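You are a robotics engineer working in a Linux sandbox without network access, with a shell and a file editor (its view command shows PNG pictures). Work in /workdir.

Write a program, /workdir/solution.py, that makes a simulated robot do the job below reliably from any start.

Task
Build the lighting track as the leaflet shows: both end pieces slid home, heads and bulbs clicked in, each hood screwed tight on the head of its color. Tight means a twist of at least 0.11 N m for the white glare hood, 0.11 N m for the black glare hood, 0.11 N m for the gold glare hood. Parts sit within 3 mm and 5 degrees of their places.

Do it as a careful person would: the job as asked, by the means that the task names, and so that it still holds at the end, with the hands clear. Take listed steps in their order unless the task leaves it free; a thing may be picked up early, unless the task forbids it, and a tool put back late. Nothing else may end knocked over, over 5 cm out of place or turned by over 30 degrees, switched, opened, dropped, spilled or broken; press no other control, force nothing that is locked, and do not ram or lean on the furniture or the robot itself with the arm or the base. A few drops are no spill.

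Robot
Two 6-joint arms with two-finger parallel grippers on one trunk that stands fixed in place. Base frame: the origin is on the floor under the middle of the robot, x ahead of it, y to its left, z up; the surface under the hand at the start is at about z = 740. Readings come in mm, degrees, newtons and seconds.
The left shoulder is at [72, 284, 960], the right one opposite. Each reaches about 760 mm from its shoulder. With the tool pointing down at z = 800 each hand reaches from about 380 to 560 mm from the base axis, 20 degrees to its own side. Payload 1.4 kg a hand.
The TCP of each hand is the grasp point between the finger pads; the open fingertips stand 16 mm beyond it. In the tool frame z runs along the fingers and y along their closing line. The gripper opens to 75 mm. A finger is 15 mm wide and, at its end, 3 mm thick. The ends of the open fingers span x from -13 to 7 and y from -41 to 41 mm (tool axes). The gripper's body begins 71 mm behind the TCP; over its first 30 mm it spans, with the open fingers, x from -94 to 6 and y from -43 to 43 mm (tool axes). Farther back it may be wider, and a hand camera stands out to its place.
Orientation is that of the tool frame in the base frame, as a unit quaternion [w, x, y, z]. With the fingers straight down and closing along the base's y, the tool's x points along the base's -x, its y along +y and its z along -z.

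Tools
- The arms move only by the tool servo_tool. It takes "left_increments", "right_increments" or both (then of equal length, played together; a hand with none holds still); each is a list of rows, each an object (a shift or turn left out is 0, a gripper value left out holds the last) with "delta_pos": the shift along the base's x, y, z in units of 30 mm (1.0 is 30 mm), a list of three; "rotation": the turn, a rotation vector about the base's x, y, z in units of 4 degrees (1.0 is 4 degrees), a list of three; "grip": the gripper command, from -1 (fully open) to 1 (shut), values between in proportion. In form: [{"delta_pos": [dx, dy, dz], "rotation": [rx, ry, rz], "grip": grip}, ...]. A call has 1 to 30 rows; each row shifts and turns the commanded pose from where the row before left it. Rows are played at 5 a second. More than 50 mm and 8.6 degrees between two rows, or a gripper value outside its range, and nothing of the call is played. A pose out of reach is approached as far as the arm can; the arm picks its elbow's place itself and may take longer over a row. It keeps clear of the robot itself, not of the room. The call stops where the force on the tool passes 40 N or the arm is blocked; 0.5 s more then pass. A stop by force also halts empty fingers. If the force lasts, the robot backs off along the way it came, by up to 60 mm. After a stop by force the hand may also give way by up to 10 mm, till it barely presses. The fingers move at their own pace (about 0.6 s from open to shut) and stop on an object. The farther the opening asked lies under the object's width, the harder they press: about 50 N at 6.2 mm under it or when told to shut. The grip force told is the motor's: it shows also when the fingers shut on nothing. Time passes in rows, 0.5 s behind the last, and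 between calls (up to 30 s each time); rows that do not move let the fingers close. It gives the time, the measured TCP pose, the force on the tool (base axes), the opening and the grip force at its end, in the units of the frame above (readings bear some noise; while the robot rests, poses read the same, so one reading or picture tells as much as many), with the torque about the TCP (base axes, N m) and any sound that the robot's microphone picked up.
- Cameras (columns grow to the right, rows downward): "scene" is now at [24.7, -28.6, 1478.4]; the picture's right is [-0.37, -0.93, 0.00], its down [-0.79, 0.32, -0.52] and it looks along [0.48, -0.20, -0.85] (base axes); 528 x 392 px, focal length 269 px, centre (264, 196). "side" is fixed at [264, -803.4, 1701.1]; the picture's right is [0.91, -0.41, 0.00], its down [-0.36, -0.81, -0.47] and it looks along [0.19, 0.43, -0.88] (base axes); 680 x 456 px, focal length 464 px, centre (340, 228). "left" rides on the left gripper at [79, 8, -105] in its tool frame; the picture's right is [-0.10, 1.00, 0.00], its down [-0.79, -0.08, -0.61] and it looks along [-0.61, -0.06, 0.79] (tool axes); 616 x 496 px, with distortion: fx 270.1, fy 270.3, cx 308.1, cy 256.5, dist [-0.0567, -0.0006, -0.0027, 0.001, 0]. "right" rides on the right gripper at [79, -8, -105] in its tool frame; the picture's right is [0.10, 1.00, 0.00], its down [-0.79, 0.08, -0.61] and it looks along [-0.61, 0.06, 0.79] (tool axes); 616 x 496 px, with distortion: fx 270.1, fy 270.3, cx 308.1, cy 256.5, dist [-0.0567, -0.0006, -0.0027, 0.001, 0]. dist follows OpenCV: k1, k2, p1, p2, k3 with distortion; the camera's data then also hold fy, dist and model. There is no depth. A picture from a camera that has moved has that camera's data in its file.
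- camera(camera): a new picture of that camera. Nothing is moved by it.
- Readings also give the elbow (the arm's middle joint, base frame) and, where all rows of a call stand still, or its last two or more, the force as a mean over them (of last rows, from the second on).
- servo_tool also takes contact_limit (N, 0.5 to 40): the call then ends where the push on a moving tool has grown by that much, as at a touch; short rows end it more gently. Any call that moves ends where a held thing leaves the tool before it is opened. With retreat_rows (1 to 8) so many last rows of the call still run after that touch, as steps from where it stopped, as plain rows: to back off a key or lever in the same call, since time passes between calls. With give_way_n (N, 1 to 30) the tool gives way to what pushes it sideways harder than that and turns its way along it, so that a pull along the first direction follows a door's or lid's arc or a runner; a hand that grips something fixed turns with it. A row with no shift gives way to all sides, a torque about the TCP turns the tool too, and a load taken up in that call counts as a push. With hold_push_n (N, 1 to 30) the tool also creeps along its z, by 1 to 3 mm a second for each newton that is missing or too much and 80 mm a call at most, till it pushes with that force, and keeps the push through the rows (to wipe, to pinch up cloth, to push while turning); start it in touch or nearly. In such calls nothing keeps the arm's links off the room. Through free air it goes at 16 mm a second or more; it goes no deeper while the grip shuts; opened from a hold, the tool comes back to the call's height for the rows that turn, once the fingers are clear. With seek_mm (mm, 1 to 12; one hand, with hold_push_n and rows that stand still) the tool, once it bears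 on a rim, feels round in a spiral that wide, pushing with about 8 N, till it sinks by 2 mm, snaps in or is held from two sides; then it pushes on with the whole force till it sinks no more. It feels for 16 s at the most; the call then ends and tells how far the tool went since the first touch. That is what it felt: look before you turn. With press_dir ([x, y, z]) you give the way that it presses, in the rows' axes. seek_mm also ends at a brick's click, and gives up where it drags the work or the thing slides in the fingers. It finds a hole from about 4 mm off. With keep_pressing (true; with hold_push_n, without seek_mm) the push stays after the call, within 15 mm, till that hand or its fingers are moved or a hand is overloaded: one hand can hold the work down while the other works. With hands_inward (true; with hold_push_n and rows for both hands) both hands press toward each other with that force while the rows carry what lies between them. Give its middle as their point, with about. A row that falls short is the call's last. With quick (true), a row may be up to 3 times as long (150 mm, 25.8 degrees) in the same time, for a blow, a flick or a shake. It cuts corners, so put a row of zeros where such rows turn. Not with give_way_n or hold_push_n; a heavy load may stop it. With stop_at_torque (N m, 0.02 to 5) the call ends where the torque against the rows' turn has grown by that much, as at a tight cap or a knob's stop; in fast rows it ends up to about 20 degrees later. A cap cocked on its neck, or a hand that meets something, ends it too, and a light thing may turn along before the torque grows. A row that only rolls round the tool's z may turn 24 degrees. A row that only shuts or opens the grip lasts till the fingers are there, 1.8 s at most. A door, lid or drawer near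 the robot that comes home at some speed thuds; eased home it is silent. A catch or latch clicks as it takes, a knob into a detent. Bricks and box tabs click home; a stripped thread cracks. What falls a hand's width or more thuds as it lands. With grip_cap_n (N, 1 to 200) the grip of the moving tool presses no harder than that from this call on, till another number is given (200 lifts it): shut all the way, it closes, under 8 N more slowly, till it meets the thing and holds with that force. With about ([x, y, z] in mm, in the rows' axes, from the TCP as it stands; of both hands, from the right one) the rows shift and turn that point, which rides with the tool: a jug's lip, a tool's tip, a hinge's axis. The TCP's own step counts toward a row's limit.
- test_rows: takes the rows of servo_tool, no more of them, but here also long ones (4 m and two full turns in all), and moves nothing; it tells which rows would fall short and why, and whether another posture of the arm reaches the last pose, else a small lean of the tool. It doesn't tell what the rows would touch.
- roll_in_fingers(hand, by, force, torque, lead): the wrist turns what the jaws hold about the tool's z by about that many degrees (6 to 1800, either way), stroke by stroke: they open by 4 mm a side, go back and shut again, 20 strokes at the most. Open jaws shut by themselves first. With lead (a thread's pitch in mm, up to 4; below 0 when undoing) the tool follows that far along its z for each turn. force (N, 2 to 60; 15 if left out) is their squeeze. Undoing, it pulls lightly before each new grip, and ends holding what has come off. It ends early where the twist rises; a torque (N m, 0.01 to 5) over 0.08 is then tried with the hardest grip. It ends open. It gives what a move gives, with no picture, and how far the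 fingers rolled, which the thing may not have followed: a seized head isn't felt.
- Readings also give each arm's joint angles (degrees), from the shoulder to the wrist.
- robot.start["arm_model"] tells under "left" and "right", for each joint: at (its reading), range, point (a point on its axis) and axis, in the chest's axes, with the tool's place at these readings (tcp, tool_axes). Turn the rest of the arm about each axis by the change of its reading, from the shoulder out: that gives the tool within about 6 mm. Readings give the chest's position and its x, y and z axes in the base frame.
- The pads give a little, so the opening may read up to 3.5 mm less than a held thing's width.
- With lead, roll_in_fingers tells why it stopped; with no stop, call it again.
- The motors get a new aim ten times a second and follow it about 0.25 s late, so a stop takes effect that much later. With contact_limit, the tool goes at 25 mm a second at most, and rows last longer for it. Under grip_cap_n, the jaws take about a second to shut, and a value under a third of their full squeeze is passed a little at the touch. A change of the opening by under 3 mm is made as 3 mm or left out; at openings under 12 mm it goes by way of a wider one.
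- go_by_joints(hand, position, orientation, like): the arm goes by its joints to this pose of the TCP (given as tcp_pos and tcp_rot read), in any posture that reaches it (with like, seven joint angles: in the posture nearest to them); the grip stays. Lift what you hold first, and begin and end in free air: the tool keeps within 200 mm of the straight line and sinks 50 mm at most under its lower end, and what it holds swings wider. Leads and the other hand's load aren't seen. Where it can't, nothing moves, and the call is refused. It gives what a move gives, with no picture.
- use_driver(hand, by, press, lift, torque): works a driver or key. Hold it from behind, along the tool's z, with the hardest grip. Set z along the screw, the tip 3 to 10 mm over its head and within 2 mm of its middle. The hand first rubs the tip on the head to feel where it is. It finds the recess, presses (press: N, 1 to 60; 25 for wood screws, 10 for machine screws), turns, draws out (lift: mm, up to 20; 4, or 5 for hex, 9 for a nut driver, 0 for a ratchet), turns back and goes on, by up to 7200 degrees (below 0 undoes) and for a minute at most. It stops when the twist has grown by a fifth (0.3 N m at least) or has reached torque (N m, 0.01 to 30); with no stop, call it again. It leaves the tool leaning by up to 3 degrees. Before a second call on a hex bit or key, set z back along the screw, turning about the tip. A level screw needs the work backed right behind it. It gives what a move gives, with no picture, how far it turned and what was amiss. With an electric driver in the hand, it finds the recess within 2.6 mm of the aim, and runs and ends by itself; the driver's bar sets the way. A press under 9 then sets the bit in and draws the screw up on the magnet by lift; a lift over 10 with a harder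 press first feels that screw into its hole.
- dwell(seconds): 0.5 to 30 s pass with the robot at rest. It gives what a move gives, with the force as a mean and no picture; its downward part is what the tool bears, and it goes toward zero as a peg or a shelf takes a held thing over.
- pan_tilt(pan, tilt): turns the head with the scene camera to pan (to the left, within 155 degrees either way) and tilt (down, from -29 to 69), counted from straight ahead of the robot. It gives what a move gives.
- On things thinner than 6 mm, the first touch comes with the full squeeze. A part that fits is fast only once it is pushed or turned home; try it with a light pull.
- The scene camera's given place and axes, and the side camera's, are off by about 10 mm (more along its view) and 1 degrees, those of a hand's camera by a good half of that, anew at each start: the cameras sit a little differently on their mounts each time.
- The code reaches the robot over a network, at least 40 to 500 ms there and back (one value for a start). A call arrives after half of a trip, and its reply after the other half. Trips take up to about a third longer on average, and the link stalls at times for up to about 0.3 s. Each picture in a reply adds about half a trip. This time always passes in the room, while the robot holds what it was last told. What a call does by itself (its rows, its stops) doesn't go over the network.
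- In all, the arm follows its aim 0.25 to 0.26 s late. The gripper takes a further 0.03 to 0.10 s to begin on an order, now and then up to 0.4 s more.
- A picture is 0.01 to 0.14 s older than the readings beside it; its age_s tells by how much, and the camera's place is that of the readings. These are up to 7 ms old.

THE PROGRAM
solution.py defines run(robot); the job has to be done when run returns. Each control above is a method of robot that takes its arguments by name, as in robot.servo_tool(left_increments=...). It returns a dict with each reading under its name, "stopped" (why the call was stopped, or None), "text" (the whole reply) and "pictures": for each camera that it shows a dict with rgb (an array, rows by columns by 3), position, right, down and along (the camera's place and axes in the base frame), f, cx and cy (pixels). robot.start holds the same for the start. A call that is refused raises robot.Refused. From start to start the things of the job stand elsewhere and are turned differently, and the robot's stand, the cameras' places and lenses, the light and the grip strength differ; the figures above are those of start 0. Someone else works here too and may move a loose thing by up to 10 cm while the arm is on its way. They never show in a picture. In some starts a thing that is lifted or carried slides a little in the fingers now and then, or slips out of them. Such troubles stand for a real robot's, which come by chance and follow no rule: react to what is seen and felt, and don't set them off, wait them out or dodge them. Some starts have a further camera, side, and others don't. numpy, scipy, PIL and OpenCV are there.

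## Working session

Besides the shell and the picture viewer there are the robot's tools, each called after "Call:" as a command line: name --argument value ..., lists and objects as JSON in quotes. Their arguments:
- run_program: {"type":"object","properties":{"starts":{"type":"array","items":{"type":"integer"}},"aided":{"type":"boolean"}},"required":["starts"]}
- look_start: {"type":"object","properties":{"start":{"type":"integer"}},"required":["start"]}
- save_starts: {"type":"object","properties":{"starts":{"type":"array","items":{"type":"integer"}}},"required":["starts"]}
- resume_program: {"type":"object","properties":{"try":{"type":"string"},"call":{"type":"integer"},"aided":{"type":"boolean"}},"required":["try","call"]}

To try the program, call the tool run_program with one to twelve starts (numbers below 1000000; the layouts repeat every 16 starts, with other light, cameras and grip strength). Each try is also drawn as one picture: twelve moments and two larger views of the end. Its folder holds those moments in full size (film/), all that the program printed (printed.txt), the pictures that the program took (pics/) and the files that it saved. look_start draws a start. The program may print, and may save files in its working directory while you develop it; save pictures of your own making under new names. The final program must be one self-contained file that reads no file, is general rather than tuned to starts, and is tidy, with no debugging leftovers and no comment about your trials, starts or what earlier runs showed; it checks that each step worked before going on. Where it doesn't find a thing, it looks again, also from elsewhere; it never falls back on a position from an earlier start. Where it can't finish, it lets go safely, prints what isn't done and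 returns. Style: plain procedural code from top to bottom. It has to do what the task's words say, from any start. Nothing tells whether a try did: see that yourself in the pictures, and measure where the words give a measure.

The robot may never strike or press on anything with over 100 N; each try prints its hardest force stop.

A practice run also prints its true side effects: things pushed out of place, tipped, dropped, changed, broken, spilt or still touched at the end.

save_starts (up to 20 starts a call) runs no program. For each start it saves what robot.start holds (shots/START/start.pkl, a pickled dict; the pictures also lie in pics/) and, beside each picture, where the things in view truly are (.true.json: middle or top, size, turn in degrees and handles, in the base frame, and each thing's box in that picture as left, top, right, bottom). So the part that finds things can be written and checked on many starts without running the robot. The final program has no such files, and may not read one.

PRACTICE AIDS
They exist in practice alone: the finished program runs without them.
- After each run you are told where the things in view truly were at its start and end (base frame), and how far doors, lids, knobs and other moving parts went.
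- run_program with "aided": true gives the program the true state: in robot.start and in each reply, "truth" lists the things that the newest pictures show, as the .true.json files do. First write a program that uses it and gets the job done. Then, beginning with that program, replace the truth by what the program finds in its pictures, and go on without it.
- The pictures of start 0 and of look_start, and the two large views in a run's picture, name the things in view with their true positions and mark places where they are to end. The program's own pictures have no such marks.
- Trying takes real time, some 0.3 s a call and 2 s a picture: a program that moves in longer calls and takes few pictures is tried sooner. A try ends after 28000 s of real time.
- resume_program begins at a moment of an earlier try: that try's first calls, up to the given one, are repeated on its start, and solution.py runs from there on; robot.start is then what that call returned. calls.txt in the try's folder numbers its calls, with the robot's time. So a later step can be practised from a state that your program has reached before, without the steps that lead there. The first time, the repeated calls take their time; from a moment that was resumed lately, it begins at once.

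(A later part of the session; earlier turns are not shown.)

```bash
cd /workdir; cat src/s06* src/s07*
```

```text
# ---------------------------------------------------------------- survey

SCENE = {}


def add_things():
    names = [('track', 'track', 'white'), ('leaflet', 'leaflet', 'white'), ('head block', 'head block', 'wood'),
             ('bulb block', 'bulb block', 'wood'), ('power feed', 'feed', 'white'), ('end cap', 'cap', 'white')]
    for i, colour in enumerate(COLOURS):
        names += [(f'{colour} head', 'head', colour), (f'bulb {i + 1}', 'bulb', 'white'), (f'{colour} hood', 'hood', colour)]
    for name, kind, colour in names:
        THINGS[name] = dict(name=name, kind=kind, colour=colour, model=make_model(kind, colour), T=None, fitted=False, shunned=0.0, turned=0.0)
    track = THINGS['track']
    THINGS['power feed'].update(base=track, seat=shift(0, TRACK_HALF + 20.2, 25) @ rz(-90))
    THINGS['end cap'].update(base=track, seat=shift(0, -TRACK_HALF - 3.1, 25) @ rz(-90))
    for i, colour in enumerate(COLOURS):
        head = THINGS[f'{colour} head']
        head.update(base=track, seat=shift(0, (1 - i) * SLOT_PITCH, TRACK_TOP + 34) @ rz(90))
        THINGS[f'bulb {i + 1}'].update(base=head, seat=shift(0, 0, 39))
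        THINGS[f'{colour} hood'].update(base=head, seat=shift(0, 0, 60.3))


def find_table(view):
    """The outline of the table top, from the head camera's picture."""
    x, y = np.meshgrid(np.arange(150, 1200, 10.0), np.arange(-1200, 1200, 10.0))
    spots = np.dstack([x, y, 0 * x + TABLE])
    top = (sample(view['tones']['table'], project(view, spots)[0]) > 0) & in_sight(view, spots)
    _, labels, stats, _ = cv2.connectedComponentsWithStats(cv2.erode(top.astype(np.uint8), np.ones((3, 3), np.uint8)))
    top = labels == 1 + stats[1:, cv2.CC_STAT_AREA].argmax()
    SCENE['table'] = ConvexHull(np.c_[x[top], y[top]]).equations


def table_margin(points):
    """How far inside the table's outline points lie."""
    return -(points[..., :2] @ SCENE['table'][:, :2].T + SCENE['table'][:, 2]).max(-1) + 10


def over_table(view, z, margin):
    """The pixels that look at the level z at least the margin inside the table's outline."""
    h, w = view['clear'].shape
    pixels = np.dstack(np.meshgrid(np.arange(1.5, w, 4), np.arange(1.5, h, 4)))
    inside = table_margin(on_level(view, pixels, z)) > margin
    return cv2.resize(inside.astype(np.uint8), (w, h), interpolation=cv2.INTER_NEAREST) > 0


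def find_leaflet(views):
    """Finds the leaflet, which stands behind the track, by its pale outline against the table."""
    leaflet = THINGS['leaflet']
    rough = leaflet['T'] is None
    T = offset(place(THINGS['track']['T']) + [330, 0, 133]) @ rz(-90) @ rx(64) if rough else leaflet['T']
    edges = np.r_[np.stack(grid(np.linspace(-200, 200, 15), -148, 0, 0, -1, 0), -1),
                  np.stack(grid(-210, np.linspace(-138, 60, 9), 0, -1, 0, 0), -1),
                  np.stack(grid(210, np.linspace(-138, 60, 9), 0, 1, 0, 0), -1)]
    views = sorted(views, key=lambda view: -in_sight(view, apply(T, edges[:, :3])).sum() / length(place(view['T']) - place(T)))[:6]
    for step in (14, 7, 3) if rough else (7, 3):
        x, y, yaw = grid(*[np.arange(-10, 11) * step] * 2, np.arange(-8, 9) * step / 3)
        poses = offset(place(T)) @ shift(x, y, 0) @ rz(yaw) @ offset(-place(T)) @ T
        contrast = sum(side * sample(view['tones']['table'] * view['clear'], project(view, apply(poses, edges[:, :3] + side * step * edges[:, 3:]))[0]).sum(1)
                       for view in views for side in (1, -1))
        T = poses[contrast.argmax()]
    leaflet['T'] = T


def viewpoints(hand):
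    """Many joint poses at which the hand hangs well above the table, with the camera's poses."""
    count, s = 6000, SIDE[hand]
    swing = RANDOM.uniform(-75, 70, count)
    lean = RANDOM.uniform(0, 360, count)
    tools = (offset(shoulder(hand) * [1, 1, 0]) @ rz(s * swing) @ shift(RANDOM.uniform(230, 560, count), 0, RANDOM.uniform(880, 1010, count))
             @ rz(lean) @ ry(RANDOM.uniform(0, 45, count)) @ rz(RANDOM.uniform(-110, 110, count) - lean) @ DOWN)
    q = joints_for(hand, tools)
    q = q[(joint_margin(q) > 9) & (q[:, 2] > 42) & (place(tools)[:, 0] > 240)]
    q = q[arm_room(hand, q).min(1) >= FAR]
    return q, true_camera(hand, q, ARM[hand]['errors'])


def sight_quality(hand, cameras, points):
    """How well each camera pose shows each point, from 0 to 1."""
    blank = dict(SCENE['lens', hand], T=camera_mount(hand, ARM[hand]['errors']), tool=np.eye(4), width=OPEN)
    mask_gripper(blank)
    blank.update(T=np.eye(4), clear=cv2.erode(blank['clear'].astype(np.uint8), np.ones((41, 41), np.uint8)) > 0)
    local = apply(inverse(cameras), points)
    distance = length(local)
    steep = (place(cameras)[:, None, 2] - points[:, 2]) / distance
    return in_sight(blank, local) * np.clip((700 - distance) / 350, 0, 1) * np.clip((steep - 0.3) / 0.4, 0, 1)


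def journey_cost(hand, q):
    return abs(q - joints_of(hand)).max(-1) / 100 + 0.6 * ARM[hand]['parked']


def calibrate(hand):
    """Looks at the track from the poses that tell most about the arm's errors. Gives the views."""
    track = THINGS['track']
    q, cameras = viewpoints(hand)
    line = apply(track['T'], np.stack(grid(0, np.arange(-270, 271, 30), 20), -1))
    sight = sight_quality(hand, cameras, line).mean(1)
    good = np.argsort(sight)[::-1][:max(40, min(500, (sight > 0.55 * sight.max()).sum()))]
    q, sight, views = q[good], sight[good], []
    for _ in range(12):
        known = len(ARM[hand]['sightings'])
        if known >= 7:
            break
        news = np.linalg.slogdet(camera_spread(hand, q))[1] if known else 0
        pick = np.argmax(0.5 * news + (4 if known else 12) * sight - 0.7 * journey_cost(hand, q))
        goal, q, sight = q[pick], np.delete(q, pick, 0), np.delete(sight, pick)
        try:
            travel(hand, goal)
        except Setback:
            continue
        view = look(hand)
        if known < 3:
            fit_fingers(view)
            solve_arm(hand)
            pose_view(view)
        sight_track(view)
        views.append(view)
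    if len(ARM[hand]['sightings']) < 3:
        raise Setback(f'the {hand} camera does not find the track')
    for view in views:
        pose_view(view)
    return views


def table_cells():
    cells = np.stack(grid(np.arange(190, 850, 30.0), np.arange(-1000, 1000, 30.0), TABLE + 20), -1)
    reach = np.minimum(*(length((cells - shoulder(hand))[:, :2]) for hand in HANDS))
    return cells[(table_margin(cells) > -30) & (reach < 780)]


def coverage(view, cells):
    return sight_quality(view['camera'], view['T'][None], cells)[0]


def look_further(cells, weights, seen):
    """Takes the view that best shows the weighted cells that are not yet well seen. Gives it in a list."""
    options = []
    for hand in HANDS:
        if not ARM[hand]['load']:
            q, cameras = viewpoints(hand)
            gain = np.maximum(sight_quality(hand, cameras[:800], cells) - seen, 0) @ weights
            worth = gain / (2 + journey_cost(hand, q[:800]))
            options.append((worth.max(), hand, q[worth.argmax()]))
    _, hand, goal = max(options, key=lambda option: option[0])
    try:
        if width_of(hand) < OPEN - 3:
            set_grip(hand, OPEN)
        travel(hand, goal)
    except Setback:
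        return []
    return [look(hand)]


def begin(robot):
    ROBOT.update(robot=robot, reading=robot.start)
    add_things()
    for hand in HANDS:
        ARM[hand].update(lag=np.zeros(6), load=None, hold=None, parked=False, heard='')
        lens = make_view(command('camera', camera=hand)['pictures'][hand], hand)
        SCENE['lens', hand] = {key: lens[key] for key in ('f', 'centre', 'inside')}
    for hand in sorted(HANDS, key=lambda h: -SIDE[h] * place(tool_of(h))[1]):
        park(hand)
    for pan in (0, 25, -25):
        view = look_from_head(pan)
        if find_track(view):
            find_table(view)
            find_leaflet([view])
            return view
    raise Setback('the track is not to be seen')


# ---------------------------------------------------------------- finding the loose things

RESTS = {   # the ways a thing may lie, the usual one first
    'head block': [rx(0)], 'bulb block': [rx(0)],
    'feed': [rx(0), rx(180), rx(90), rx(-90), ry(-90)],
    'cap': [rx(0), rx(180), rx(90), rx(-90), ry(90)],
    'head': [rx(74), rx(92) @ rz(90), rx(180), rx(58), rx(90), rx(108), rx(75) @ rz(90)],
    'bulb': [rx(0), rx(66.2), rx(180)],
    'hood': [rx(0), rx(90), rx(180)]}
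STEADY_RESTS = {'feed': 5, 'cap': 5, 'head': 2, 'bulb': 1, 'hood': 2}   # so many of them serve for setting a part down
ROUND = ('bulb', 'hood')


def alike_turns(kind, step=15):
    """The turns that leave a thing of this kind looking the same."""
    return rz(np.arange(0, 360, step if kind in ROUND else 180 if kind == 'head' else 360))


def resting(thing, turns):
    """The turned poses, set down on the table at the origin."""
    return shift(0, 0, TABLE - apply(turns, thing['model']['hull'])[..., 2].min(-1)) @ turns


def levelled(thing, T):
    """The pose set exactly on the table, if it is all but one of the thing's firm rests."""
    for rest in RESTS[thing['kind']][:2 if thing['kind'] == 'head' else None]:
        ups = rest[2, :3] @ alike_turns(thing['kind'], 1)[:, :3, :3]
        up = T[:3, :3] @ ups[angle_between(ups, T[2, :3]).argmin()]
        flat = nudged(T, np.r_[0, 0, 0, np.degrees(np.cross(up, UP))])
        drop = apply(flat, thing['model']['hull'])[:, 2].min() - TABLE
        if angle_between(up, UP) < 4 and abs(drop) < 4:
            return shift(0, 0, -drop) @ flat
    return T


def loose_evidence(view, others):
    """Evidence for things on the table; what lies beyond its edges tells nothing."""
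    if 'zone' not in view:
        top = cv2.erode(((view['tones']['table'] > 50) & view['clear'] & over_table(view, TABLE, -40)).astype(np.uint8), np.ones((5, 5)))
        view['zone'] = np.zeros_like(top)
        if top.any():
            cv2.fillConvexPoly(view['zone'], cv2.convexHull(cv2.findNonZero(top)), 1)
    maps = {tone: np.where(view['zone'], m, np.minimum(m, 0)) for tone, m in evidence(view, others).items()}
    maps['any'] = np.maximum.reduce([np.maximum(m, 0) for m in maps.values()])
    return maps


def blobs(views, maps, tone):
    """Places just over the table that show the tone from most sides, the plainest first."""
    x, y = np.meshgrid(np.arange(150, 950, 5.0), np.arange(-1000, 1000, 5.0))
    spots = np.dstack([x, y, 0 * x + TABLE + 18])
    votes, weights = 0, 0.05
    for view, view_maps in zip(views, maps):
        weight = in_sight(view, spots) * (300 / np.maximum(length(spots - place(view['T'])), 300)) ** 3
        votes = votes + weight * np.maximum(sample(view_maps[tone], project(view, spots)[0]), 0)
        weights = weights + weight
    votes = cv2.GaussianBlur(votes / weights * (table_margin(spots) > -15), (0, 0), 1.6)
    peaks = (votes > 0.25) & (votes == cv2.dilate(votes, np.ones((11, 11), np.uint8)))
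    return spots[peaks][np.argsort(-votes[peaks])]


def best_views(views, spot, radius, others, count):
    """The indices of the views that show the spot's surroundings best."""
    ball = spot + radius * np.stack(grid((-1, 0, 1), (-1, 0, 1), (-0.3, 0.4)), -1) * 0.7
    marks = []
    for view in views:
        eye = place(view['T'])
        free = in_sight(view, ball)
        for other in others:
            if free.any() and length(place(other['T']) - spot) < other['model']['radius'] + 150:
                free &= ~hidden(other['model'], apply(inverse(other['T']), eye), apply(inverse(other['T']), ball)) | (ball[:, 2] < spot[2])
        marks.append(free.mean() ** 3 * (eye[2] - spot[2]) / max(length(eye - spot), 220) ** 2)
    return [i for i in np.argsort(marks)[::-1][:count] if marks[i] > 0.12 * max(marks)]


def match_level(views, maps, shape, poses, cell, slide):
    """Slides the model along the table from each pose, by up to slide cells, against all views at once.

    Gives the poses found, best first, the area that each explains, and its share of the model's area.
    """
    tones = sorted({s['tone'] for s in [*shape['solids'], *shape['marks']]})
    inks = {t: tuple(float(t == name) for name in tones) for t in tones}
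    middle, half = place(poses).mean(0), int(shape['radius'] / cell + 30 / cell + 2)
    span = np.arange(-half - slide, half + slide + 1) * cell
    spots = middle + np.dstack([*np.meshgrid(span, -span), np.zeros((len(span),) * 2)])
    size, spectra, areas = [fft.next_fast_len(len(span), True)] * 2, 0, 0
    for view, view_maps in zip(views, maps):
        eye, pixels = place(view['T']), project(view, spots)[0].astype(np.float32)
        from_above = dict(T=offset(eye) @ rx(180), f=(eye - middle)[2] / cell, centre=half + (eye - middle)[:2] * [1, -1] / cell)
        field = np.array([cv2.remap(view_maps[t], pixels, None, cv2.INTER_LINEAR) for t in tones])
        stencils = np.zeros((len(poses), len(tones), 2 * half + 1, 2 * half + 1), np.float32)
        for stencil, T in zip(stencils, poses):
            canvas = np.zeros((4 * half + 2, 4 * half + 2, len(tones)), np.float32)
            paint(canvas, from_above, shape, T, inks, 0, 2)
            stencil[:] = np.atleast_3d(cv2.resize(canvas, stencil.shape[1:], interpolation=cv2.INTER_AREA)).transpose(2, 0, 1)
        spectra = spectra + (fft.rfft2(field, size) * fft.rfft2(stencils, size).conj()).sum(1)
        areas = areas + stencils.sum((1, 2, 3))
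    tables = fft.irfft2(spectra, size)[:, :2 * slide + 1, :2 * slide + 1].reshape(len(poses), -1)
    v, u = np.divmod(tables.argmax(1), 2 * slide + 1)
    scores = tables.max(1)
    order = np.argsort(-scores)
    found = shift((u - slide) * cell, (slide - v) * cell, 0) @ poses
    return found[order], scores[order] * cell ** 2 / len(views), (scores / np.maximum(areas, 1))[order]


def guesses(views, maps, thing, spot):
    """Rough poses of the thing near the spot, as pairs of a score and a pose."""
    shape, found = thing['model'], []
    for k, rest in enumerate(RESTS[thing['kind']]):
        upright = thing['kind'] in ROUND and abs(rest[2, 2]) > 0.99
        turns = rz(np.arange(0, 180 if 'block' in thing['kind'] else 360, 360 if upright else 15.0)) @ rest
        poses, scores, shares = match_level(views[:3], maps[:3], shape, offset(spot * [1, 1, 0]) @ resting(thing, turns),
                                            shape['radius'] / 12, 11)
        apart = angle_between(poses[:, :3, 0], poses[0, :3, 0]) > 60
        found += [(scores[i] * (0.9 if k else 1), poses[i]) for i in {0, apart.argmax()} if shares[i] > 0.3]
    found.sort(key=lambda guess: -guess[0])
    return [guess for guess in found[:4] if guess[0] > 0.8 * found[0][0]]


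def judge(views, maps, thing, T, others):
    """Fits the thing to the views from the pose T on, and tells how well it then suits them."""
    fit = fit_jointly(views, thing['model'], T, spring(8, 8, 8, 8, 8, 8), others)
    total, telling, _ = np.sum([agreement(view, m, thing['model'], L) * (length(place(view['T']) - place(T)) / view['f']) ** 2
                                for view, m, L in zip(views, maps, fit['local'])], 0)
    lowest = apply(fit['T'], thing['model']['hull'])[:, 2].min() - TABLE
    fit.update(purity=total / max(telling, 1), score=max(total, 0) / len(views) * fit['support'] ** 2)
    fit['good'] = fit['support'] > 0.42 and fit['purity'] > 0.5 and -6 < lowest < 45 and fit['count'] > 25
    return fit


def refine(views, maps, thing, T, others):
    """The best fit from a rough pose; the thing may lean on something or stand on it."""
    shape = thing['model']
    fits = [judge(views, maps, thing, T, others)]
    if fits[0]['support'] < 0.7:
        for size in (1, 0.6, 0.3):
            steps = RANDOM.normal(0, size, (24, 6)) * [0, 0, 7, 8, 8, 8] * ([1, 1, 0, 0, 0, 1] if 'block' in thing['kind'] else 1)
            poses = nudged(T, np.vstack([np.zeros(6), steps]))
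            poses[:, 2, 3] += np.maximum(TABLE - 1 - apply(poses, shape['hull'])[..., 2].min(-1), 0)
            T = match_level(views, maps, shape, poses, min(shape['radius'] / 20, 4), 6)[0][0]
        fits.append(judge(views, maps, thing, T, others))
    return max(fits, key=lambda fit: (fit['good'], fit['score']))


def find_things(views):
    """Looks in the views for all loose things that have no pose, the largest first."""
    for tone in ('wood', 'gold', 'black', 'white'):
        trials = {}
        while True:
            wanted = {t['kind']: t for t in THINGS.values() if t['T'] is None and t['colour'] == tone and t['kind'] in RESTS}
            if not wanted:
                break
            others = known_things()
            maps = [loose_evidence(view, others) for view in views]
            queue = []
            for spot in blobs(views, maps, tone)[:14]:
                for kind, thing in wanted.items():
                    chosen = best_views(views, spot, min(thing['model']['radius'], 100), others, 4)
                    sight = [views[i] for i in chosen], [maps[i] for i in chosen], thing
                    if chosen and (kind, *spot) not in trials:
                        trials[(kind, *spot)] = dict(guesses=guesses(*sight, spot))
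                    if chosen and trials[(kind, *spot)]['guesses']:
                        queue.append((trials[(kind, *spot)], sight))
            best = None
            for trial, sight in sorted(queue, key=lambda entry: -entry[0]['guesses'][0][0]):
                if best and trial['guesses'][0][0] < 0.8 * best[2]:
                    break
                if 'fit' not in trial:
                    trial['fit'] = max((refine(*sight, T, others) for _, T in trial['guesses']), key=lambda fit: (fit['good'], fit['score']))
                if trial['fit']['good'] and (not best or trial['fit']['score'] > best[0]['score']):
                    best = trial['fit'], sight[2], trial['guesses'][0][0]
            if not best:
                break
            best[1].update(T=levelled(best[1], best[0]['T']), shunned=0.0)
            trials = {key: trial for key, trial in trials.items() if length(np.array(key[1:]) - place(best[0]['T'])) > 100}


def missing_things():
    return [t for t in THINGS.values() if t['T'] is None and t['kind'] in RESTS]


def search(views):
    """Looks further around, with the given views to begin with, until every loose thing is found."""
    views, cells = list(views), table_cells()
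    weights = 0.3 + sum(4 * np.exp(-0.5 * (length(cells - t['last']) / 100) ** 2) for t in missing_things() if 'last' in t) + 0 * cells[:, 0]
    for attempt in range(8):
        if views:
            find_things(views)
        if not missing_things():
            return
        if attempt % 3 == 1:
            for hand in HANDS:
                park(hand)
            overview = look_from_head()
            for tone in {t['colour'] for t in missing_things()}:
                for spot in blobs([overview], [loose_evidence(overview, known_things())], tone)[:8]:
                    weights = weights + 6 * np.exp(-0.5 * (length(cells - spot) / 40) ** 2)
        for _ in range(2):
            seen = np.max([0 * weights] + [coverage(view, cells) for view in views[-8:] if attempt > 3] + [coverage(view, cells) for view in views if attempt <= 3], 0)
            views += look_further(cells, weights, seen)
```

```bash
cd /workdir; cat src/s08* src/s09*
```

```text
# ---------------------------------------------------------------- planning
# A grasp is a tool pose in a thing's frame. A stance is a tool pose in the work frame.

PAD = 9.5        # the middle of the fingers' contact lies this far beyond the TCP
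HOVER = 55.0     # the tool comes in from this far off
REGRASP = 5.0    # the cost of setting a part down on its way
ENTRY = {'feed': (-22, 0, 1), 'cap': (22, 0, 1), 'head': (0, 0, 20), 'bulb': (0, 0, 42), 'hood': (0, 0, 35)}
RIM = {'feed': 14.0, 'cap': 14.0, 'head': 10.5, 'bulb': 15.0, 'hood': 26.7}   # so far from home a part begins to enter


def opening_for(width):
    return min(OPEN, width + 17)


def grasp_sites(kind):
    """Where a part can be pinched: a frame that closes along its y, the width, a cost, and whether it can be fitted so."""
    if kind == 'head':
        return ([(shift(0, 0, 20) @ rz(a), 58, 0, True) for a in range(0, 180, 30)]
                + [(shift(0, 0, z) @ rz(a), 58, 1, False) for a in range(15, 180, 15) for z in (13, 30)]
                + [(shift(0, y, -24) @ rz(90), 62, 1.5, False) for y in (-8, 0, 8)]
                + [(shift(x, 0, -24), 32, 2, False) for x in (-15, 0, 15)]
                + [(shift(0, 0, -5) @ rz(a), 14, 4, False) for a in range(0, 180, 30)])
    if kind == 'bulb':
        return [(shift(0, 0, 18.5), 50, 0, True)]
    if kind == 'hood':
        return [(shift(0, 0, 6), 58, 0, True), (shift(0, 0, 16), 58, 1, False)]
    middle = -9 if kind == 'feed' else 9
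    sites = [(shift(middle, 0, 0) @ rz(a), 36, 0, True) for a in (0, 180)]
    sites += [(shift(middle, 0, z) @ rz(a + skew), 36, 2 + abs(skew) / 6, False) for a in (0, 180) for z in (0, 6) for skew in (-24, -12, 0, 12, 24)]
    if kind == 'feed':
        return sites + [(shift(-8, 0, 9) @ rz(a), 56, 6, False) for a in (90, 270)]
    return sites + [(rz(a + skew), 38, 2 + abs(skew) / 6, False) for a in (90, 270) for skew in (-12, 0, 12)]


def grasps(thing):
    """The ways to hold a part, and the turns that leave the part alike."""
    shape, kind = thing['model'], thing['kind']
    if 'grasps' not in shape:
        rows, itself = [], [dict(model=shape, T=np.eye(4))]
        for site, width, cost, final in grasp_sites(kind):
            tools = site @ ry(np.arange(-175, 181, 10 if kind == 'head' else 5)) @ DOWN @ shift(0, 0, -PAD)
            closed = hand_points('left', width + (1 if kind == 'head' else 14))
            rows += [(T, width, cost, final) for T in tools[room(tools, closed, itself, -1e3) > 0]]
        shape['grasps'] = dict(zip(('poses', 'widths', 'costs', 'final'), map(np.array, zip(*rows))))
        shape['grasps']['alike'] = alike_turns(kind)
    return shape['grasps']


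def hover(tools):
    return offset(HOVER * unit(UP - tools[..., :3, 2])) @ tools


def stance_costs(hand, tools, width, obstacles, way=(), need=1.5):
    """How awkward each stance is, with the hover over it and the given shifts from it; inf where it can't be taken."""
    lean = angle_between(tools[:, :3, 2], np.negative(UP))
    costs = np.where(lean < 71 - 2 * need, (lean / 45) ** 2, np.inf)
    stages = [lambda T: T, hover] + [lambda T, step=step: offset(step) @ T for step in way]
    margin, spare = np.full(len(tools), 14.0), np.full(len(tools), 10.0)
    for stage in stages:
        i = np.nonzero((margin > 3) & (costs < np.inf))[0]
        margin[i] = np.minimum(margin[i], joint_margin(joints_for(hand, stage(tools[i]))))
    for stage in stages + [lambda T: (T + hover(T)) / 2]:
        i = np.nonzero((margin > 3) & (spare > need) & (costs < np.inf))[0]
        spare[i] = np.minimum(spare[i], room(stage(tools[i]), hand_points(hand, opening_for(width)), obstacles))
    return np.where((margin > 3) & (spare > need), costs + ((14 - margin) / 6) ** 2 + ((10 - spare) / 5) ** 2, np.inf)


def grasp_costs(hand, thing, poses, obstacles, among=True, way=()):
    """Stance costs for the part at each pose, by pose, turn that leaves it alike, and grasp."""
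    table = grasps(thing)
    costs = np.full((len(poses), len(table['alike']), len(table['poses'])), np.inf)
    for width in set(table['widths']):
        some = (table['widths'] == width) & among
        tools = poses[:, None, None] @ table['alike'][:, None] @ table['poses'][some]
        costs[:, :, some] = stance_costs(hand, tools.reshape(-1, 4, 4), width, obstacles, way).reshape(tools.shape[:3])
    return costs


def home_of(thing):
    """The pose in which the part belongs."""
    return thing['base']['T'] @ thing['seat']


def way_in(thing):
    """Shifts from the part's home: to where it enters, and to over that."""
    entry = home_of(thing)[:3, :3] @ ENTRY[thing['kind']]
    return [entry, entry + [0, 0, 40 if thing['kind'] in ('feed', 'cap') else 18]]


def nearest_home(thing):
    """Of the poses in which the part belongs, the one that is turned most like the part."""
    homes = home_of(thing) @ alike_turns(thing['kind'], 1)
    return homes[length(between(homes, thing['T'])[:, 3:]).argmin()]


def entered(thing):
    """Whether the part is already on the last, guided stretch of its way home."""
    miss, back = between(nearest_home(thing), thing['T']), unit(way_in(thing)[0])
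    short, slack = miss[:3] @ back, 3 if thing['turned'] else 1
    return -4 * slack < short < RIM[thing['kind']] - 2 and length(miss[:3] - short * back) < 3.5 * slack and length(miss[3:]) < 7 * slack


def home_costs(hand, thing, obstacles):
    """The cost of fitting the part with each grasp, by turn that leaves it alike and grasp."""
    table, home = grasps(thing), home_of(thing)
    costs = grasp_costs(hand, thing, home[None], obstacles, table['final'], way_in(thing))[0]
    if thing['kind'] in ('feed', 'cap'):
        costs[:, room(home @ table['poses'], hand_points(hand, 31), [THINGS['track']]) < 1.5] = np.inf
    return with_strokes(costs) if thing['kind'] == 'hood' else costs


def with_strokes(costs):
    """The costs of stances round a hood, allowing for the room that the hand needs to turn it."""
    onward = np.array([np.roll(costs, k, 0) for k in range(9)])
    return onward[:4].max(0) + 0.4 * np.cumsum(onward == np.inf, 0).astype(bool).sum(0)


def free_places(thing, rests):
    """Poses on open stretches of the table in which the part could be set down."""
    cells = table_cells()
    cells = cells[(table_margin(cells) > 70) & (cells[:, 0] > 235)]
    spare = np.min([gap(t['model'], apply(inverse(t['T']), cells)) - 35 * (t['kind'] in ('track', 'leaflet'))
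                    for t in known_things(thing)], 0)
    reach = np.sort([length((cells - shoulder(hand))[:, :2]) for hand in HANDS], 0)
    worth = np.minimum(spare, 110) - 0.3 * abs(reach[0] - 370) - 0.1 * np.minimum(reach[1], 600)
    spots = []
    for i in np.argsort(-worth):
        if spare[i] > thing['model']['radius'] + 15 and reach[0, i] < 560 and all(length(cells[i] - s) > 85 for s in spots):
            spots.append(cells[i])
    turns = np.concatenate([rz(np.arange(0, 360, 360 if thing['kind'] in ROUND and abs(rest[2, 2]) > 0.99 else 30)) @ rest for rest in rests])
    return (offset(np.array(spots[:18]).reshape(-1, 3) * [1, 1, 0])[:, None] @ resting(thing, turns)).reshape(-1, 4, 4)


def plan(thing, ignored=(), aside=False):
    """The first leg of the part's way home, or with aside to any free place: hand, grasp, pose to set it down in.

    The last is None where the leg ends at the part's home. Gives None if there is no way.
    """
    table = grasps(thing)
    obstacles = {hand: obstacles_for(hand, thing, *ignored) for hand in HANDS}
    taking = np.array([grasp_costs(h, thing, thing['T'][None], obstacles[h])[0] for h in HANDS]) + table['costs'] + thing['shunned']
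    fitting = np.array([home_costs(h, thing, obstacles[h]).min(0) for h in HANDS]) + (np.inf if aside else 0)
    if taking.min() == np.inf or (fitting.min() == np.inf and not aside):
        return None
    to_go, setting = fitting, None
    for rests, enough in ((1, REGRASP + 2), (STEADY_RESTS[thing['kind']], 1e3)):
        if (taking.min(1) + to_go).min() < enough:
            break
        places = free_places(thing, RESTS[thing['kind']][:rests])
        if not len(places):
            break
        first = np.minimum(taking.min(1), 1e6)
        among = (first <= np.sort(first.ravel())[:12].max()) & (first < 1e6) | (table['final'] | (rests > 1)) & (not aside)
        there = np.array([grasp_costs(h, thing, places, obstacles[h], some).min(1) for h, some in zip(HANDS, among)]) + table['costs']
        for _ in range(4):
            onward = np.zeros(len(places)) if aside else (there + to_go[:, None]).min((0, 2))
            setting = there + onward[:, None] + REGRASP
            to_go = np.minimum(fitting, setting.min(1))
    total = taking + to_go[:, None]
    if total.min() == np.inf:
        return None
    h, k, g = np.unravel_index(total.argmin(), total.shape)
    rest = None if fitting[h, g] <= to_go[h, g] else places[setting[h, :, g].argmin()]
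    return dict(hand=HANDS[h], grasp=table['alike'][k] @ table['poses'][g], width=table['widths'][g], rest=rest, index=(h, k, g), cost=total.min())


def in_the_way(thing):
    """A loose part that lies where this one has to go in."""
    track = np.array([offset(step * f) @ home_of(thing) for step in way_in(thing) for f in (0, 0.5, 1)])
    return next((t for t in loose_parts(thing) if room(track, skin(thing['model']), [t], 0).min() < 5), None)


def loose_parts(*left_out):
    return [t for t in known_things(*left_out) if t['kind'] in ENTRY and not t['fitted']]


def next_leg(thing):
    """The part to move next, so that this one gets home, and its leg."""
    blocker = in_the_way(thing)
    leg = None if blocker else plan(thing)
    if leg:
        return thing, leg
    near = sorted(loose_parts(thing), key=lambda t: min(length(place(t['T']) - place(T)) for T in (thing['T'], home_of(thing))))[:4]
    suspects = [blocker] if blocker else [t for t in near if plan(thing, [t])] or near
    for suspect in suspects + sorted(loose_parts(suspects[0]), key=lambda t: length(place(t['T']) - place(suspects[0]['T'])))[:2]:
        leg = plan(suspect, aside=True)
        if leg:
            return suspect, leg
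    raise Setback(f'no way to take the {thing["name"]} to its place')


# ---------------------------------------------------------------- handling

def lose(thing):
    thing.update(last=place(thing['T']), T=None, fitted=False)


def close_fit(view, thing, T, stiffness, others, reach=14):
    """Fits one thing to a close view, from about the pose T."""
    maps = loose_evidence(view, others)
    starts = [T, match(view, maps, thing['model'], T[None], reach, detail=70)[0][0]]
    fit = max((fit_edges(view, thing['model'], start, T, stiffness, others, (7, 5, 4, 3, 2)) for start in starts), key=lambda f: f['support'])
    total, telling, _ = agreement(view, maps, thing['model'], fit['T'])
    fit['purity'] = total / max(telling, 50)
    return fit


def inspect(hand, thing):
    """Looks at a lying part from close by and corrects its pose."""
    view = look(hand)
    flat = np.allclose(levelled(thing, shift(0, 0, 1) @ thing['T']), thing['T'], atol=0.2)
    fit = close_fit(view, thing, thing['T'], spring(4, 4, 1.5, 0.7, 0.7, 5) if flat else spring(4, 4, 2, 3, 3, 4), known_things(thing))
    if fit['support'] < 0.4 or fit['purity'] < 0.4 and not entered(thing):
        lose(thing)
        raise Setback(f'the {thing["name"]} is not where it was')
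    return fit['T']


def measure_hold(hand, view):
    """Measures how the part sits between the fingers, where it may have slid or pivoted. Gives the fit's support."""
    arm = ARM[hand]
    thing, tool = arm['load'], view['tool']
    axes = np.kron(np.eye(2), tool[:3, :3])
    stiffness = axes @ spring(3, 1, 3, 2, 5, 3) @ axes.T
    fingers = dict(model=gripper_model(view['width']), T=tool)
    bare, fits = {**view, 'clear': view['inside']}, []
    for x, z, angle in zip(*grid((0, -5, 5), (0, -4, 4, 9), (0, -8, 8, -16, 16, -25, 25))):
        T = tool @ shift(x, 0, PAD + z) @ ry(angle) @ shift(0, 0, -PAD) @ arm['hold']
        fit = fit_edges(bare, thing['model'], T, T, stiffness, [fingers], (8, 5, 3))
        change = between(tool @ arm['hold'], fit['T'])
        fits.append((fit['support'] - 0.003 * length(change[:3]) - 0.002 * length(change[3:]), fit['T']))
    starts = [T for _, T in sorted(fits, key=lambda fit: -fit[0])[:3]]
    fit = max((fit_edges(bare, thing['model'], T, T, stiffness, [fingers], (3, 2.5, 2, 2)) for T in starts), key=lambda fit: fit['support'])
    thing['T'], arm['hold'] = fit['T'], inverse(tool) @ fit['T']
    return fit['support']


def take_hold(thing, leg):
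    """Closes the fingers on a part, looking at it twice on the way."""
    hand = leg['hand']
    set_grip(hand, opening_for(leg['width']))
    travel(hand, joints_for(hand, hover(thing['T'] @ leg['grasp'])))
    thing['T'] = inspect(hand, thing)
    tool = thing['T'] @ leg['grasp']
    move_straight(hand, nudged(tool, 0.45 * between(tool, hover(tool))), 10)
    thing['T'] = inspect(hand, thing)
    tool = thing['T'] @ leg['grasp']
    move_straight(hand, tool, 8)
    settle(hand, tool, 1.5)
    hold = inverse(tool_of(hand)) @ thing['T']
    hold[1, 3] = inverse(leg['grasp'])[1, 3]
    set_grip(hand, 0)
    if not -7 < width_of(hand) - leg['width'] < 4:
        set_grip(hand, opening_for(leg['width']))
        back_off(hand)
        raise Setback(f'the fingers missed the {thing["name"]}')
    ARM[hand].update(load=thing, hold=hold, span=width_of(hand))


def back_off(hand):
    """Draws the hand straight away from the work, as far as the arm allows."""
    tool = tool_of(hand)
    for share in (1, 0.6, 0.3):
        for step in (place(hover(tool)) - place(tool), -HOVER * tool[:3, 2], [0, 0, HOVER]):
            T = offset(share * np.array(step)) @ tool
            if joint_margin(joints_for(hand, T)) > 1.5:
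                return move_straight(hand, T, 10)


def check_hold(hand):
    """Looks at the held part to see how it sits in the fingers. Gives the view."""
    view = look(hand)
    support = measure_hold(hand, view)
    note('hold', support)
    if support < 0.4:
        raise Setback(f'the {ARM[hand]["load"]["name"]} sits badly in the fingers')
    return view


def local_shift(view, origin):
    """How far off the track and what is fitted on it appear in a close view, as a pose to put before theirs."""
    fixed = [t for t in known_things() if t['fitted'] or t['kind'] == 'track']
    stiffness, step = spring(2.5, 2.5, 2, 0.3, 0.3, 0.3), np.zeros(6)
    for reach in (7, 5, 3, 2, 2):
        C = nudged(offset(origin), step) @ offset(-origin)
        H, b = stiffness, -stiffness @ step
        for t in fixed:
            edges = visible_edges(view, t['model'], C @ t['T'], known_things(t))
            near = length(edges['X'] - origin) < 150
            terms = edge_equations(view, {key: value[near] for key, value in edges.items()}, reach, origin)
            H, b = H + terms[0], b + terms[1]
        step = step + np.linalg.solve(H, b)
    return nudged(offset(origin), step) @ offset(-origin)


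def aim(hand, home):
    """Looks at the held part and its place together. Gives the tool's pose that puts the part home."""
    return local_shift(check_hold(hand), place(home)) @ home @ inverse(ARM[hand]['hold'])


def line_up(hand, thing):
    """Brings the held part before its place. Gives its home pose and the tool's pose that puts it there."""
    way, homes = way_in(thing), home_of(thing) @ grasps(thing)['alike']
    costs = stance_costs(hand, homes @ inverse(ARM[hand]['hold']), width_of(hand), obstacles_for(hand, thing), way, need=-1)
    costs = with_strokes(costs) if thing['kind'] == 'hood' else costs
    if costs.min() == np.inf:
        raise Setback(f'the {thing["name"]} cannot be fitted as it is held')
    home = homes[costs.argmin()]
    travel(hand, joints_for(hand, offset(way[1]) @ home @ inverse(ARM[hand]['hold'])))
    tool = aim(hand, home)
    for _ in range(4):
        move_straight(hand, offset(way[0]) @ tool, 8)
        settle(hand, offset(way[0]) @ tool)
        tool = aim(hand, home)
        miss = between(offset(way[0]) @ tool, tool_of(hand))
        if length(miss[:3]) < 2 and length(miss[3:]) < 1.5:
            break
    return home, tool


def let_go(hand):
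    """Opens the fingers and backs the hand off."""
    arm = ARM[hand]
    if arm['load']:
        arm['load']['T'] = tool_of(hand) @ arm['hold']
    arm.update(load=None, hold=None)
    set_grip(hand, opening_for(width_of(hand)))
    back_off(hand)


def put_down(hand, planned=None):
    """Sets the held part down in the planned pose or, failing that, on any free place."""
    thing = ARM[hand]['load']
    rests = free_places(thing, RESTS[thing['kind']][:STEADY_RESTS[thing['kind']]])
    rests = (np.concatenate([rests] if planned is None else [planned[None], rests])[:, None] @ grasps(thing)['alike']).reshape(-1, 4, 4)
    tools = rests @ inverse(ARM[hand]['hold'])
    costs = stance_costs(hand, tools, width_of(hand), obstacles_for(hand, thing), need=-1) + length(place(tools) - place(tool_of(hand))) / 300
    if planned is not None:
        costs += 10 * (length(place(rests) - place(planned)) > 1) + angle_between(rests[:, :3, 2], planned[:3, 2]) / 20
    if costs.min() == np.inf:
        raise Setback(f'there is no place for the {thing["name"]}')
    rest = rests[costs.argmin()]
    travel(hand, joints_for(hand, hover(rest @ inverse(ARM[hand]['hold']))))
    measure_hold(hand, look(hand))
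    tool = rest @ inverse(ARM[hand]['hold'])
    move_straight(hand, shift(0, 0, 6) @ tool, 12)
    move_straight(hand, tool, 3)
    let_go(hand)
    thing.update(T=levelled(thing, thing['T']), shunned=0.0)
    thing['T'] = levelled(thing, inspect(hand, thing))
```

```bash
cd /workdir; cat src/s10* src/s11*; cat dev/devlog.py dev/full.py dev/e12.py
```

```text
# ---------------------------------------------------------------- fitting
# Here tool is always the pose of the tool that puts the held part home.

NO_FORCE = np.zeros(3)
ON_BOARD = np.array([0, 0, -5.0])   # keeps an end piece down while it slides
TAPS = [(0, 0), (1.2, 0), (-1.2, 0), (0, 1.2), (0, -1.2), (1.5, 1.5), (-1.5, -1.5), (-1.5, 1.5), (1.5, -1.5)]
TIGHT = 0.27     # the twist (N m) that a hood is given: the 0.11 asked for, and a margin for the reading
THREAD = 1100.0  # a hood goes on by about this angle


def way_left(hand, tool):
    """Where the tool stands, counted from the given pose."""
    return between(tool, loaded_tool(hand))[:3]


def relax(hand):
    """Stops bearing on the work, so that the hand does not spring when it opens."""
    bear(hand, loaded_tool(hand), NO_FORCE)


def forward(thing):
    """The direction in which an end piece slides home."""
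    return -unit(way_in(thing)[0] * [1, 1, 0])


def sliding_stance(thing, tool, short, aside=0.0):
    """The tool's pose with an end piece on the board, so far short of home; its nose dips to clear the track's lip."""
    ahead = forward(thing)
    across = np.cross(UP, ahead)
    mouth = apply(THINGS['track']['T'], [0, -np.sign(ahead[1]) * TRACK_HALF, BOARD_TOP])
    return offset(aside * across - short * ahead - UP) @ turned_about(mouth, across * min(3, 0.3 * short)) @ tool


def slide(hand, thing, tool, forces, least, aside=0.0):
    """Pushes an end piece along the board with each of the forces. Gives how far short of home it is then."""
    ahead = forward(thing)
    for force in forces:
        short = max(-way_left(hand, tool) @ ahead - 6, least)
        bear(hand, sliding_stance(thing, tool, short, aside), ON_BOARD + force * ahead)
        note('slide', force, between(tool, loaded_tool(hand)))
    return -way_left(hand, tool) @ ahead


def enter_track(hand, thing, home, tool):
    """Sets an end piece on the board and slides its tongue into the track. Gives the tool's pose, aimed anew if need be."""
    for aside in (0, 1.5, -1.5):
        bear(hand, sliding_stance(thing, tool, 21, aside), ON_BOARD)
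        if slide(hand, thing, tool, (3, 4, 5, 7), 6, aside) < RIM[thing['kind']] - 3:
            return tool
        bear(hand, sliding_stance(thing, tool, 24), NO_FORCE)
        move_straight(hand, offset(way_in(thing)[0]) @ shift(0, 0, 2) @ tool, 5)
        tool = aim(hand, home)
    raise Setback(f'the {thing["name"]} does not enter the track')


def hang_at(hand, T):
    """Lowers the tool to T from just above, over and over, until it comes out right. Gives the pose then aimed at."""
    aimed = shift(0, 0, -1.5) @ T
    for attempt in range(6):
        bear(hand, shift(0, 0, 7) @ aimed, NO_FORCE)
        bear(hand, aimed, NO_FORCE)
        miss = between(T, tool_of(hand))
        note('hang', miss)
        if attempt == 5 or length(miss[:2]) < 0.5 + 0.1 * attempt and abs(miss[2]) < 1.2 and length(miss[3:]) < 1:
            return aimed
        aimed = nudged(aimed, -0.65 * np.clip(miss, -2.5, 2.5))


def enter_from_above(hand, thing, home, tool):
    """Sets the part down lightly at one spot after another until it sinks in. Gives the tool's pose, aimed anew if need be."""
    rim = RIM[thing['kind']]
    for spot in TAPS:
        aimed = hang_at(hand, offset(home_of(thing)[:3, :2] @ spot + [0, 0, rim + 1.5]) @ tool)
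        bear(hand, shift(0, 0, -3.5) @ aimed, NO_FORCE)
        bear(hand, shift(0, 0, -5) @ aimed, [0, 0, -5])
        note('tap', way_left(hand, tool))
        if way_left(hand, tool)[2] < rim - 3:
            return tool
        bear(hand, shift(0, 0, 8) @ aimed, NO_FORCE)
        tool = aim(hand, home)
    raise Setback(f'the {thing["name"]} does not go in')


def press_down(hand, tool, most):
    """Presses the held part down, harder as long as it resists, up to the most force. Tells whether it clicked."""
    trim, force, height = np.zeros(3), 3, way_left(hand, tool)[2]
    while force <= most and 'snap' not in ARM[hand]['heard']:
        bear(hand, offset(trim + [0, 0, max(height - 3, -1)]) @ tool, [0, 0, -force])
        note('press', force, between(tool, loaded_tool(hand)), ARM[hand]['heard'])
        miss = way_left(hand, tool)
        if length(miss[:2]) > 6 or miss[2] < -6:
            break
        force += 0 if height - miss[2] > 2 else 3
        trim, height = np.clip(trim - 0.5 * miss * [1, 1, 0], -6, 6), miss[2]
    return 'snap' in ARM[hand]['heard']


def holds_fast(hand):
    """Tries the held part with a light pull."""
    relax(hand)
    start = tool_of(hand)
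    bear(hand, shift(0, 0, 4) @ start, [0, 0, 3])
    return way_left(hand, start)[2] < 2.5


def stroke_range(hand, thing, stance):
    """The angles about a hood's axis between which the hand can turn it."""
    angles = np.arange(-150, 151, 5.0)
    tools = stance(angles)
    blocked = angles[(joint_margin(joints_for(hand, tools)) < 6) | (room(tools, hand_points(hand, OPEN), obstacles_for(hand, thing)) < 4)]
    low, high = max([*blocked[blocked < 0], -155]) + 5, min([*blocked[blocked > 0], 155]) - 5
    if high - low < 25:
        raise Setback(f'there is no room to turn the {thing["name"]}')
    low = max(low, min(-75, high - 150))
    return low, min(high, low + 150)


def screw(hand, thing, tool):
    """Turns a hood on stroke by stroke, in small steps toward the end. Tells whether it got tight."""
    arm = ARM[hand]
    axis = place(tool @ arm['hold'])
    sweep = length((place(arm_frames(hand, joints_of(hand))[3]) - axis)[:2])
    pace = np.clip(np.degrees(8 / sweep), 2, 7)

    def stance(angle):
        return shift(0, 0, 2.5) @ turned_about(axis, np.multiply.outer(angle, UP)) @ tool

    def arc(start, end):
        return stance(np.linspace(start, end, int(abs(end - start) / pace) + 2))

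    low, high = stroke_range(hand, thing, stance)
    thing['T'] = tool_of(hand) @ arm['hold']
    arm.update(load=None, hold=None)
    angle, twists, most = 0.0, [0.1, 0.1], thing['turned'] + THREAD + 400
    while thing['turned'] < most:
        if angle <= low:
            relax(hand)
            set_grip(hand, OPEN)
            play(hand, joints_for(hand, arc(angle, high)[1:]))
            settle(hand, stance(high), 1.5)
            set_grip(hand, 0)
            angle = high
        if not 52 < width_of(hand) < 62 or 'pop' in arm['heard']:
            raise Setback(f'the {thing["name"]} is not between the fingers')
        idle = np.median(twists[:25])
        step = 2.5 if max(twists[-2:]) > idle + 0.1 else 8 if thing['turned'] > THREAD - 120 else 40
        end = max(angle - step, low)
        twists.append(bear_along(hand, arc(angle, end), [0, 0, -4])[hand + '_ft_torque'][2])
        thing['turned'], angle = thing['turned'] + angle - end, end
        note('twist', thing['turned'], twists[-1], between(stance(angle), tool_of(hand)))
        if twists[-1] > idle + TIGHT:
            bear(hand, shift(0, 0, -2.5) @ stance(angle + 2.5), [0, 0, -10])
            return True
    return False


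def fit(hand, thing):
    """Takes the held part home, lets go and looks whether it sits as it should."""
    kind, resumed = thing['kind'], entered(thing)
    ARM[hand]['heard'] = ''
    if resumed:
        home = nearest_home(thing)
        tool = aim(hand, home)
    else:
        back_off(hand)
        check_hold(hand)
        home, tool = line_up(hand, thing)
        ARM[hand]['heard'], thing['turned'] = '', 0.0
        mark(thing, 'lined', hand=hand, home=home, tool=tool)
        tool = (enter_track if kind in ('feed', 'cap') else enter_from_above)(hand, thing, home, tool)
    if kind in ('feed', 'cap'):
        fast = slide(hand, thing, tool, (10, 14, 18, 22), 0) < 5
    elif kind == 'hood':
        press_down(hand, tool, 6)
        if way_left(hand, tool)[2] > 10:
            raise Setback(f'the {thing["name"]} does not come down to its thread')
        if not resumed and angle_between(tool[:3, 2], np.negative(UP)) > 22:
            return take_anew(hand, thing)
        fast = screw(hand, thing, tool)
    else:
        fast = press_down(hand, tool, 30) or holds_fast(hand)
        if not fast and not resumed:
            raise Setback(f'the {thing["name"]} does not click in')
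    relax(hand)
    let_go(hand)
    if not (sits_home(hand, thing) and fast):
        raise Setback(f'the {thing["name"]} is not fast in its place')
    thing.update(T=home_of(thing), fitted=True)


def take_anew(hand, thing):
    """Leaves a hood standing on its thread, so that it can be taken again with the hand more upright."""
    relax(hand)
    let_go(hand)
    thing.update(T=shift(0, 0, 4.5) @ home_of(thing), shunned=0.0)


def sits_home(hand, thing):
    """Looks at a part at its place and corrects its pose. Tells whether it is home."""
    view, home = look(hand), nearest_home(thing)
    seen, back = local_shift(view, place(home)), unit(way_in(thing)[0])
    starts = [seen @ offset(short * back) @ home for short in np.arange(0, RIM[thing['kind']], 3)]
    fits = [fit_edges(view, thing['model'], T, T, spring(3, 3, 3, 3, 3, 3), known_things(thing), (5, 4, 3, 2, 2)) for T in starts]
    best = max(fits, key=lambda fit: fit['support'] - 0.004 * length(between(starts[0], fit['T'])[:3]))
    miss = between(starts[0], best['T'])
    note('seat', best['support'], best['count'], miss)
    if best['support'] < 0.4:
        lose(thing)
        return False
    thing['T'] = inverse(seen) @ best['T']
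    return miss[:3] @ back < 1.8 and length(miss[:3]) < 3 and length(miss[3:]) < 4.5


# ---------------------------------------------------------------- the job

STEPS = (['power feed', 'end cap'] + [f'{colour} head' for colour in COLOURS]
         + ['bulb 1', 'bulb 2', 'bulb 3'] + [f'{colour} hood' for colour in COLOURS])


def survey(robot):
    """Calibrates both arms and finds every thing on the table."""
    begin(robot)
    views = [view for hand in HANDS for view in calibrate(hand)]
    find_leaflet(views)
    search(views)
    bulbs = [t for t in THINGS.values() if t['kind'] == 'bulb' and t['T'] is not None]
    for bulb, T in zip(bulbs, sorted((t['T'] for t in bulbs), key=lambda T: -T[1, 3])):
        bulb['T'] = T


def shun(thing, leg):
    """Makes grasps like the one that has just failed less welcome."""
    table = grasps(thing)
    alike = length(between(leg['grasp'], table['alike'][:, None] @ table['poses'])[..., 3:]) < 25
    thing['shunned'] = thing['shunned'] + 3 * alike * (np.array(HANDS) == leg['hand'])[:, None, None]


def free_hands():
    """Gets the hands empty and away from the work, after a step that went wrong."""
    for hand in HANDS:
        thing = ARM[hand]['load']
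        if thing:
            thing['T'] = tool_of(hand) @ ARM[hand]['hold']
        if thing and not (entered(thing) and (thing['turned'] or thing['kind'] in ('feed', 'cap'))):
            relax(hand)
            back_off(hand)
            measure_hold(hand, look(hand))
            put_down(hand)
        elif thing or arm_room(hand, joints_of(hand)[None])[0, 0] < 10:
            relax(hand)
            let_go(hand)


def advance(thing):
    """Does the next thing that brings the part nearer to being fitted."""
    free_hands()
    if thing['T'] is None:
        search([])
        if thing['T'] is None:
            raise Setback(f'the {thing["name"]} is not to be seen')
    part, leg = next_leg(thing)
    note('leg', part['name'], leg['hand'], leg['cost'], leg['rest'] is not None, angle_between((part['T'] @ leg['grasp'])[:3, 2], [0, 0, -1]))
    try:
        take_hold(part, leg)
        if leg['rest'] is None:
            fit(leg['hand'], part)
        else:
            back_off(leg['hand'])
            check_hold(leg['hand'])
            put_down(leg['hand'], leg['rest'])
    except Setback:
        shun(part, leg)
        raise


def install(thing):
    for _ in range(12):
        try:
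            advance(thing)
        except Setback as setback:
            print(f'Trying again: {setback}.')
        if thing['fitted']:
            return
    raise Setback(f'the {thing["name"]} could not be fitted')


def clear_hands():
    for step in [free_hands] + [lambda hand=hand: park(hand) for hand in HANDS]:
        try:
            step()
        except Setback as setback:
            print(f'While clearing the hands: {setback}.')


def run(robot):
    try:
        survey(robot)
        for name in STEPS:
            install(THINGS[name])
    except Setback as setback:
        print(f'Giving up: {setback}.')
    clear_hands()
    undone = [name for name in STEPS if not THINGS[name]['fitted']]
    print('Not done: ' + ', '.join(undone) + '.' if undone else 'The lighting track is built.')


# ---- development logging
import pickle, time, os
LOG = []; VIEWS = []; BASE_CALLS = [0]; NOTES = []
_command = command
def command(name, **arguments):
    reply = _command(name, **arguments)
    LOG.append((name, arguments, {k: v for k, v in reply.items() if k != 'pictures'}))
    return reply
_look = look
def look(hand):
    v = _look(hand)
    v['call'] = BASE_CALLS[0] + len(LOG); v['poses'] = {n: (t['T'], t['fitted']) for n, t in THINGS.items()}
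    v['load'] = ARM[hand]['load'] and ARM[hand]['load']['name']; v['hold'] = ARM[hand]['hold']; v['truth'] = ROBOT['reading'].get('truth')
    VIEWS.append(slim(v)); return v
def slim(view):
    v = {k: v for k, v in view.items() if k not in ('smooth', 'tones', 'zone', 'rgb', 'inside', 'clear')}
    v['png'] = cv2.imencode('.png', view['rgb'])[1]; return v
def fat(v):
    if 'rgb' not in v:
        v['rgb'] = cv2.imdecode(v['png'], 1); v['inside'] = SCENE['lens', v['camera']]['inside']; mask_gripper(v)
    return v
def state():
    things = {n: {k: v for k, v in t.items() if k not in ('model', 'base')} for n, t in THINGS.items()}
    arms = {h: {**a, 'load': a.get('load') and a['load']['name']} for h, a in ARM.items()}
    return dict(things=things, arms=arms, SCENE=SCENE, TC=TABLE_COLOUR, call=BASE_CALLS[0] + len(LOG))
def checkpoint(name, **extra):
    pickle.dump({**state(), 'extra': extra}, open(f'ck_{name}.pkl', 'wb')); note('ck', name, ROBOT['reading']['time'])
def restore(robot, path):
    S = pickle.load(open(path, 'rb')) if isinstance(path, str) else path
    if robot: ROBOT.update(robot=robot, reading=robot.start)
    THINGS.clear(); add_things()
    for n, t in S['things'].items(): THINGS[n].update({k: v for k, v in t.items() if k != 'seat'})
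    for h, a in S['arms'].items(): ARM[h].update({'heard': '', **a}); ARM[h]['load'] = a['load'] and THINGS[a['load']]
    SCENE.update(S['SCENE']); TABLE_COLOUR.update(S['TC']); BASE_CALLS[0] = S['call']
    return S.get('extra')
def save_log():
    pickle.dump(dict(log=LOG, views=VIEWS, state=state(), notes=NOTES), open('log.pkl', 'wb'))
def brief(reply, hand):
    t = reply['text']; lines = [l for l in t.split('\n') if not l.startswith(('left_', 'right_', 'chest', 'head pan', 'time', 'left joints', 'right joints'))]
    return f"w={reply[hand + '_width']} F={np.round(reply[hand + '_contact_force']).astype(int)} {reply['stopped'] or ''} " + ' '.join(lines)[:330]
np.set_printoptions(precision=1, suppress=True, linewidth=170)
def look_at(hand, point, direction, dist):
    n = 30000; d = unit(unit(direction) + RANDOM.normal(0, .25, (n, 3))); r = dist * RANDOM.uniform(.9, 1.8, n); eye = point + d * r[:, None]
    z = unit(-d + RANDOM.normal(0, .35, (n, 3))); x = unit(np.cross(z, RANDOM.normal(0, 1, (n, 3))))
    cams = pose(np.stack([x, np.cross(z, x), z], -1), eye); tools = cams @ inverse(camera_mount(hand, ARM[hand]['errors']))
    q = joints_for(hand, tools); loc = apply(inverse(cams), point)
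    ok = np.nonzero((joint_margin(q) > 4) & (abs(loc[:, 0] / loc[:, 2]) < .7) & (loc[:, 1] / loc[:, 2] > -.7) & (loc[:, 1] / loc[:, 2] < -.05) & (loc[:, 2] > 0))[0]
    ok = ok[arm_room(hand, q[ok])[:, 0] > 15]
    i = ok[np.argmin(angle_between(d[ok], direction) / 15 + r[ok] / dist * 2)]
    travel(hand, q[i]); return look(hand)
def note(*a):
    NOTES.append((BASE_CALLS[0] + len(LOG), *a))
    if VERBOSE[0]: print(' ', *[np.round(x, 1) if isinstance(x, (float, np.ndarray)) else x for x in a])
VERBOSE = [False]
def mark(thing, what, **extra):
    checkpoint(thing['name'].replace(' ', '') + '_' + what, **extra)

_print = print
def print(*a, **k):
    if a and isinstance(a[0], str) and a[0].startswith(('Trying', 'Giving', 'While')):
        note('setback', a[0]); _print(f'[{BASE_CALLS[0] + len(LOG)}]', a[0].replace('Trying again: ', ''))
    else: _print(*a, **k)
_run = run
def run(robot):
    t0 = time.time()
    try:
        _run(robot)
    finally:
        save_log(); print(f'real {time.time() - t0:.0f} s, cpu {time.process_time():.0f} s, {len(VIEWS)} views')
_survey = survey
def survey(robot):
    _survey(robot); command('dwell', seconds=0.5); checkpoint('survey')
_install = install
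def install(thing):
    _install(thing); checkpoint(thing['name'].replace(' ', '') + '_done')
def run(robot):
    X = restore(robot, '/workdir/runs/020_start10/ck_whitehood.pkl'); hand = X['hand']
    try:
        for name in ('bulb 1', 'bulb 2', 'bulb 3'): THINGS[name]['T'] = home_of(THINGS[name])
        fit(hand, THINGS['white hood'])
        for name in STEPS[-3:]: install(THINGS[name])
        clear_hands()
    finally:
        save_log()
```

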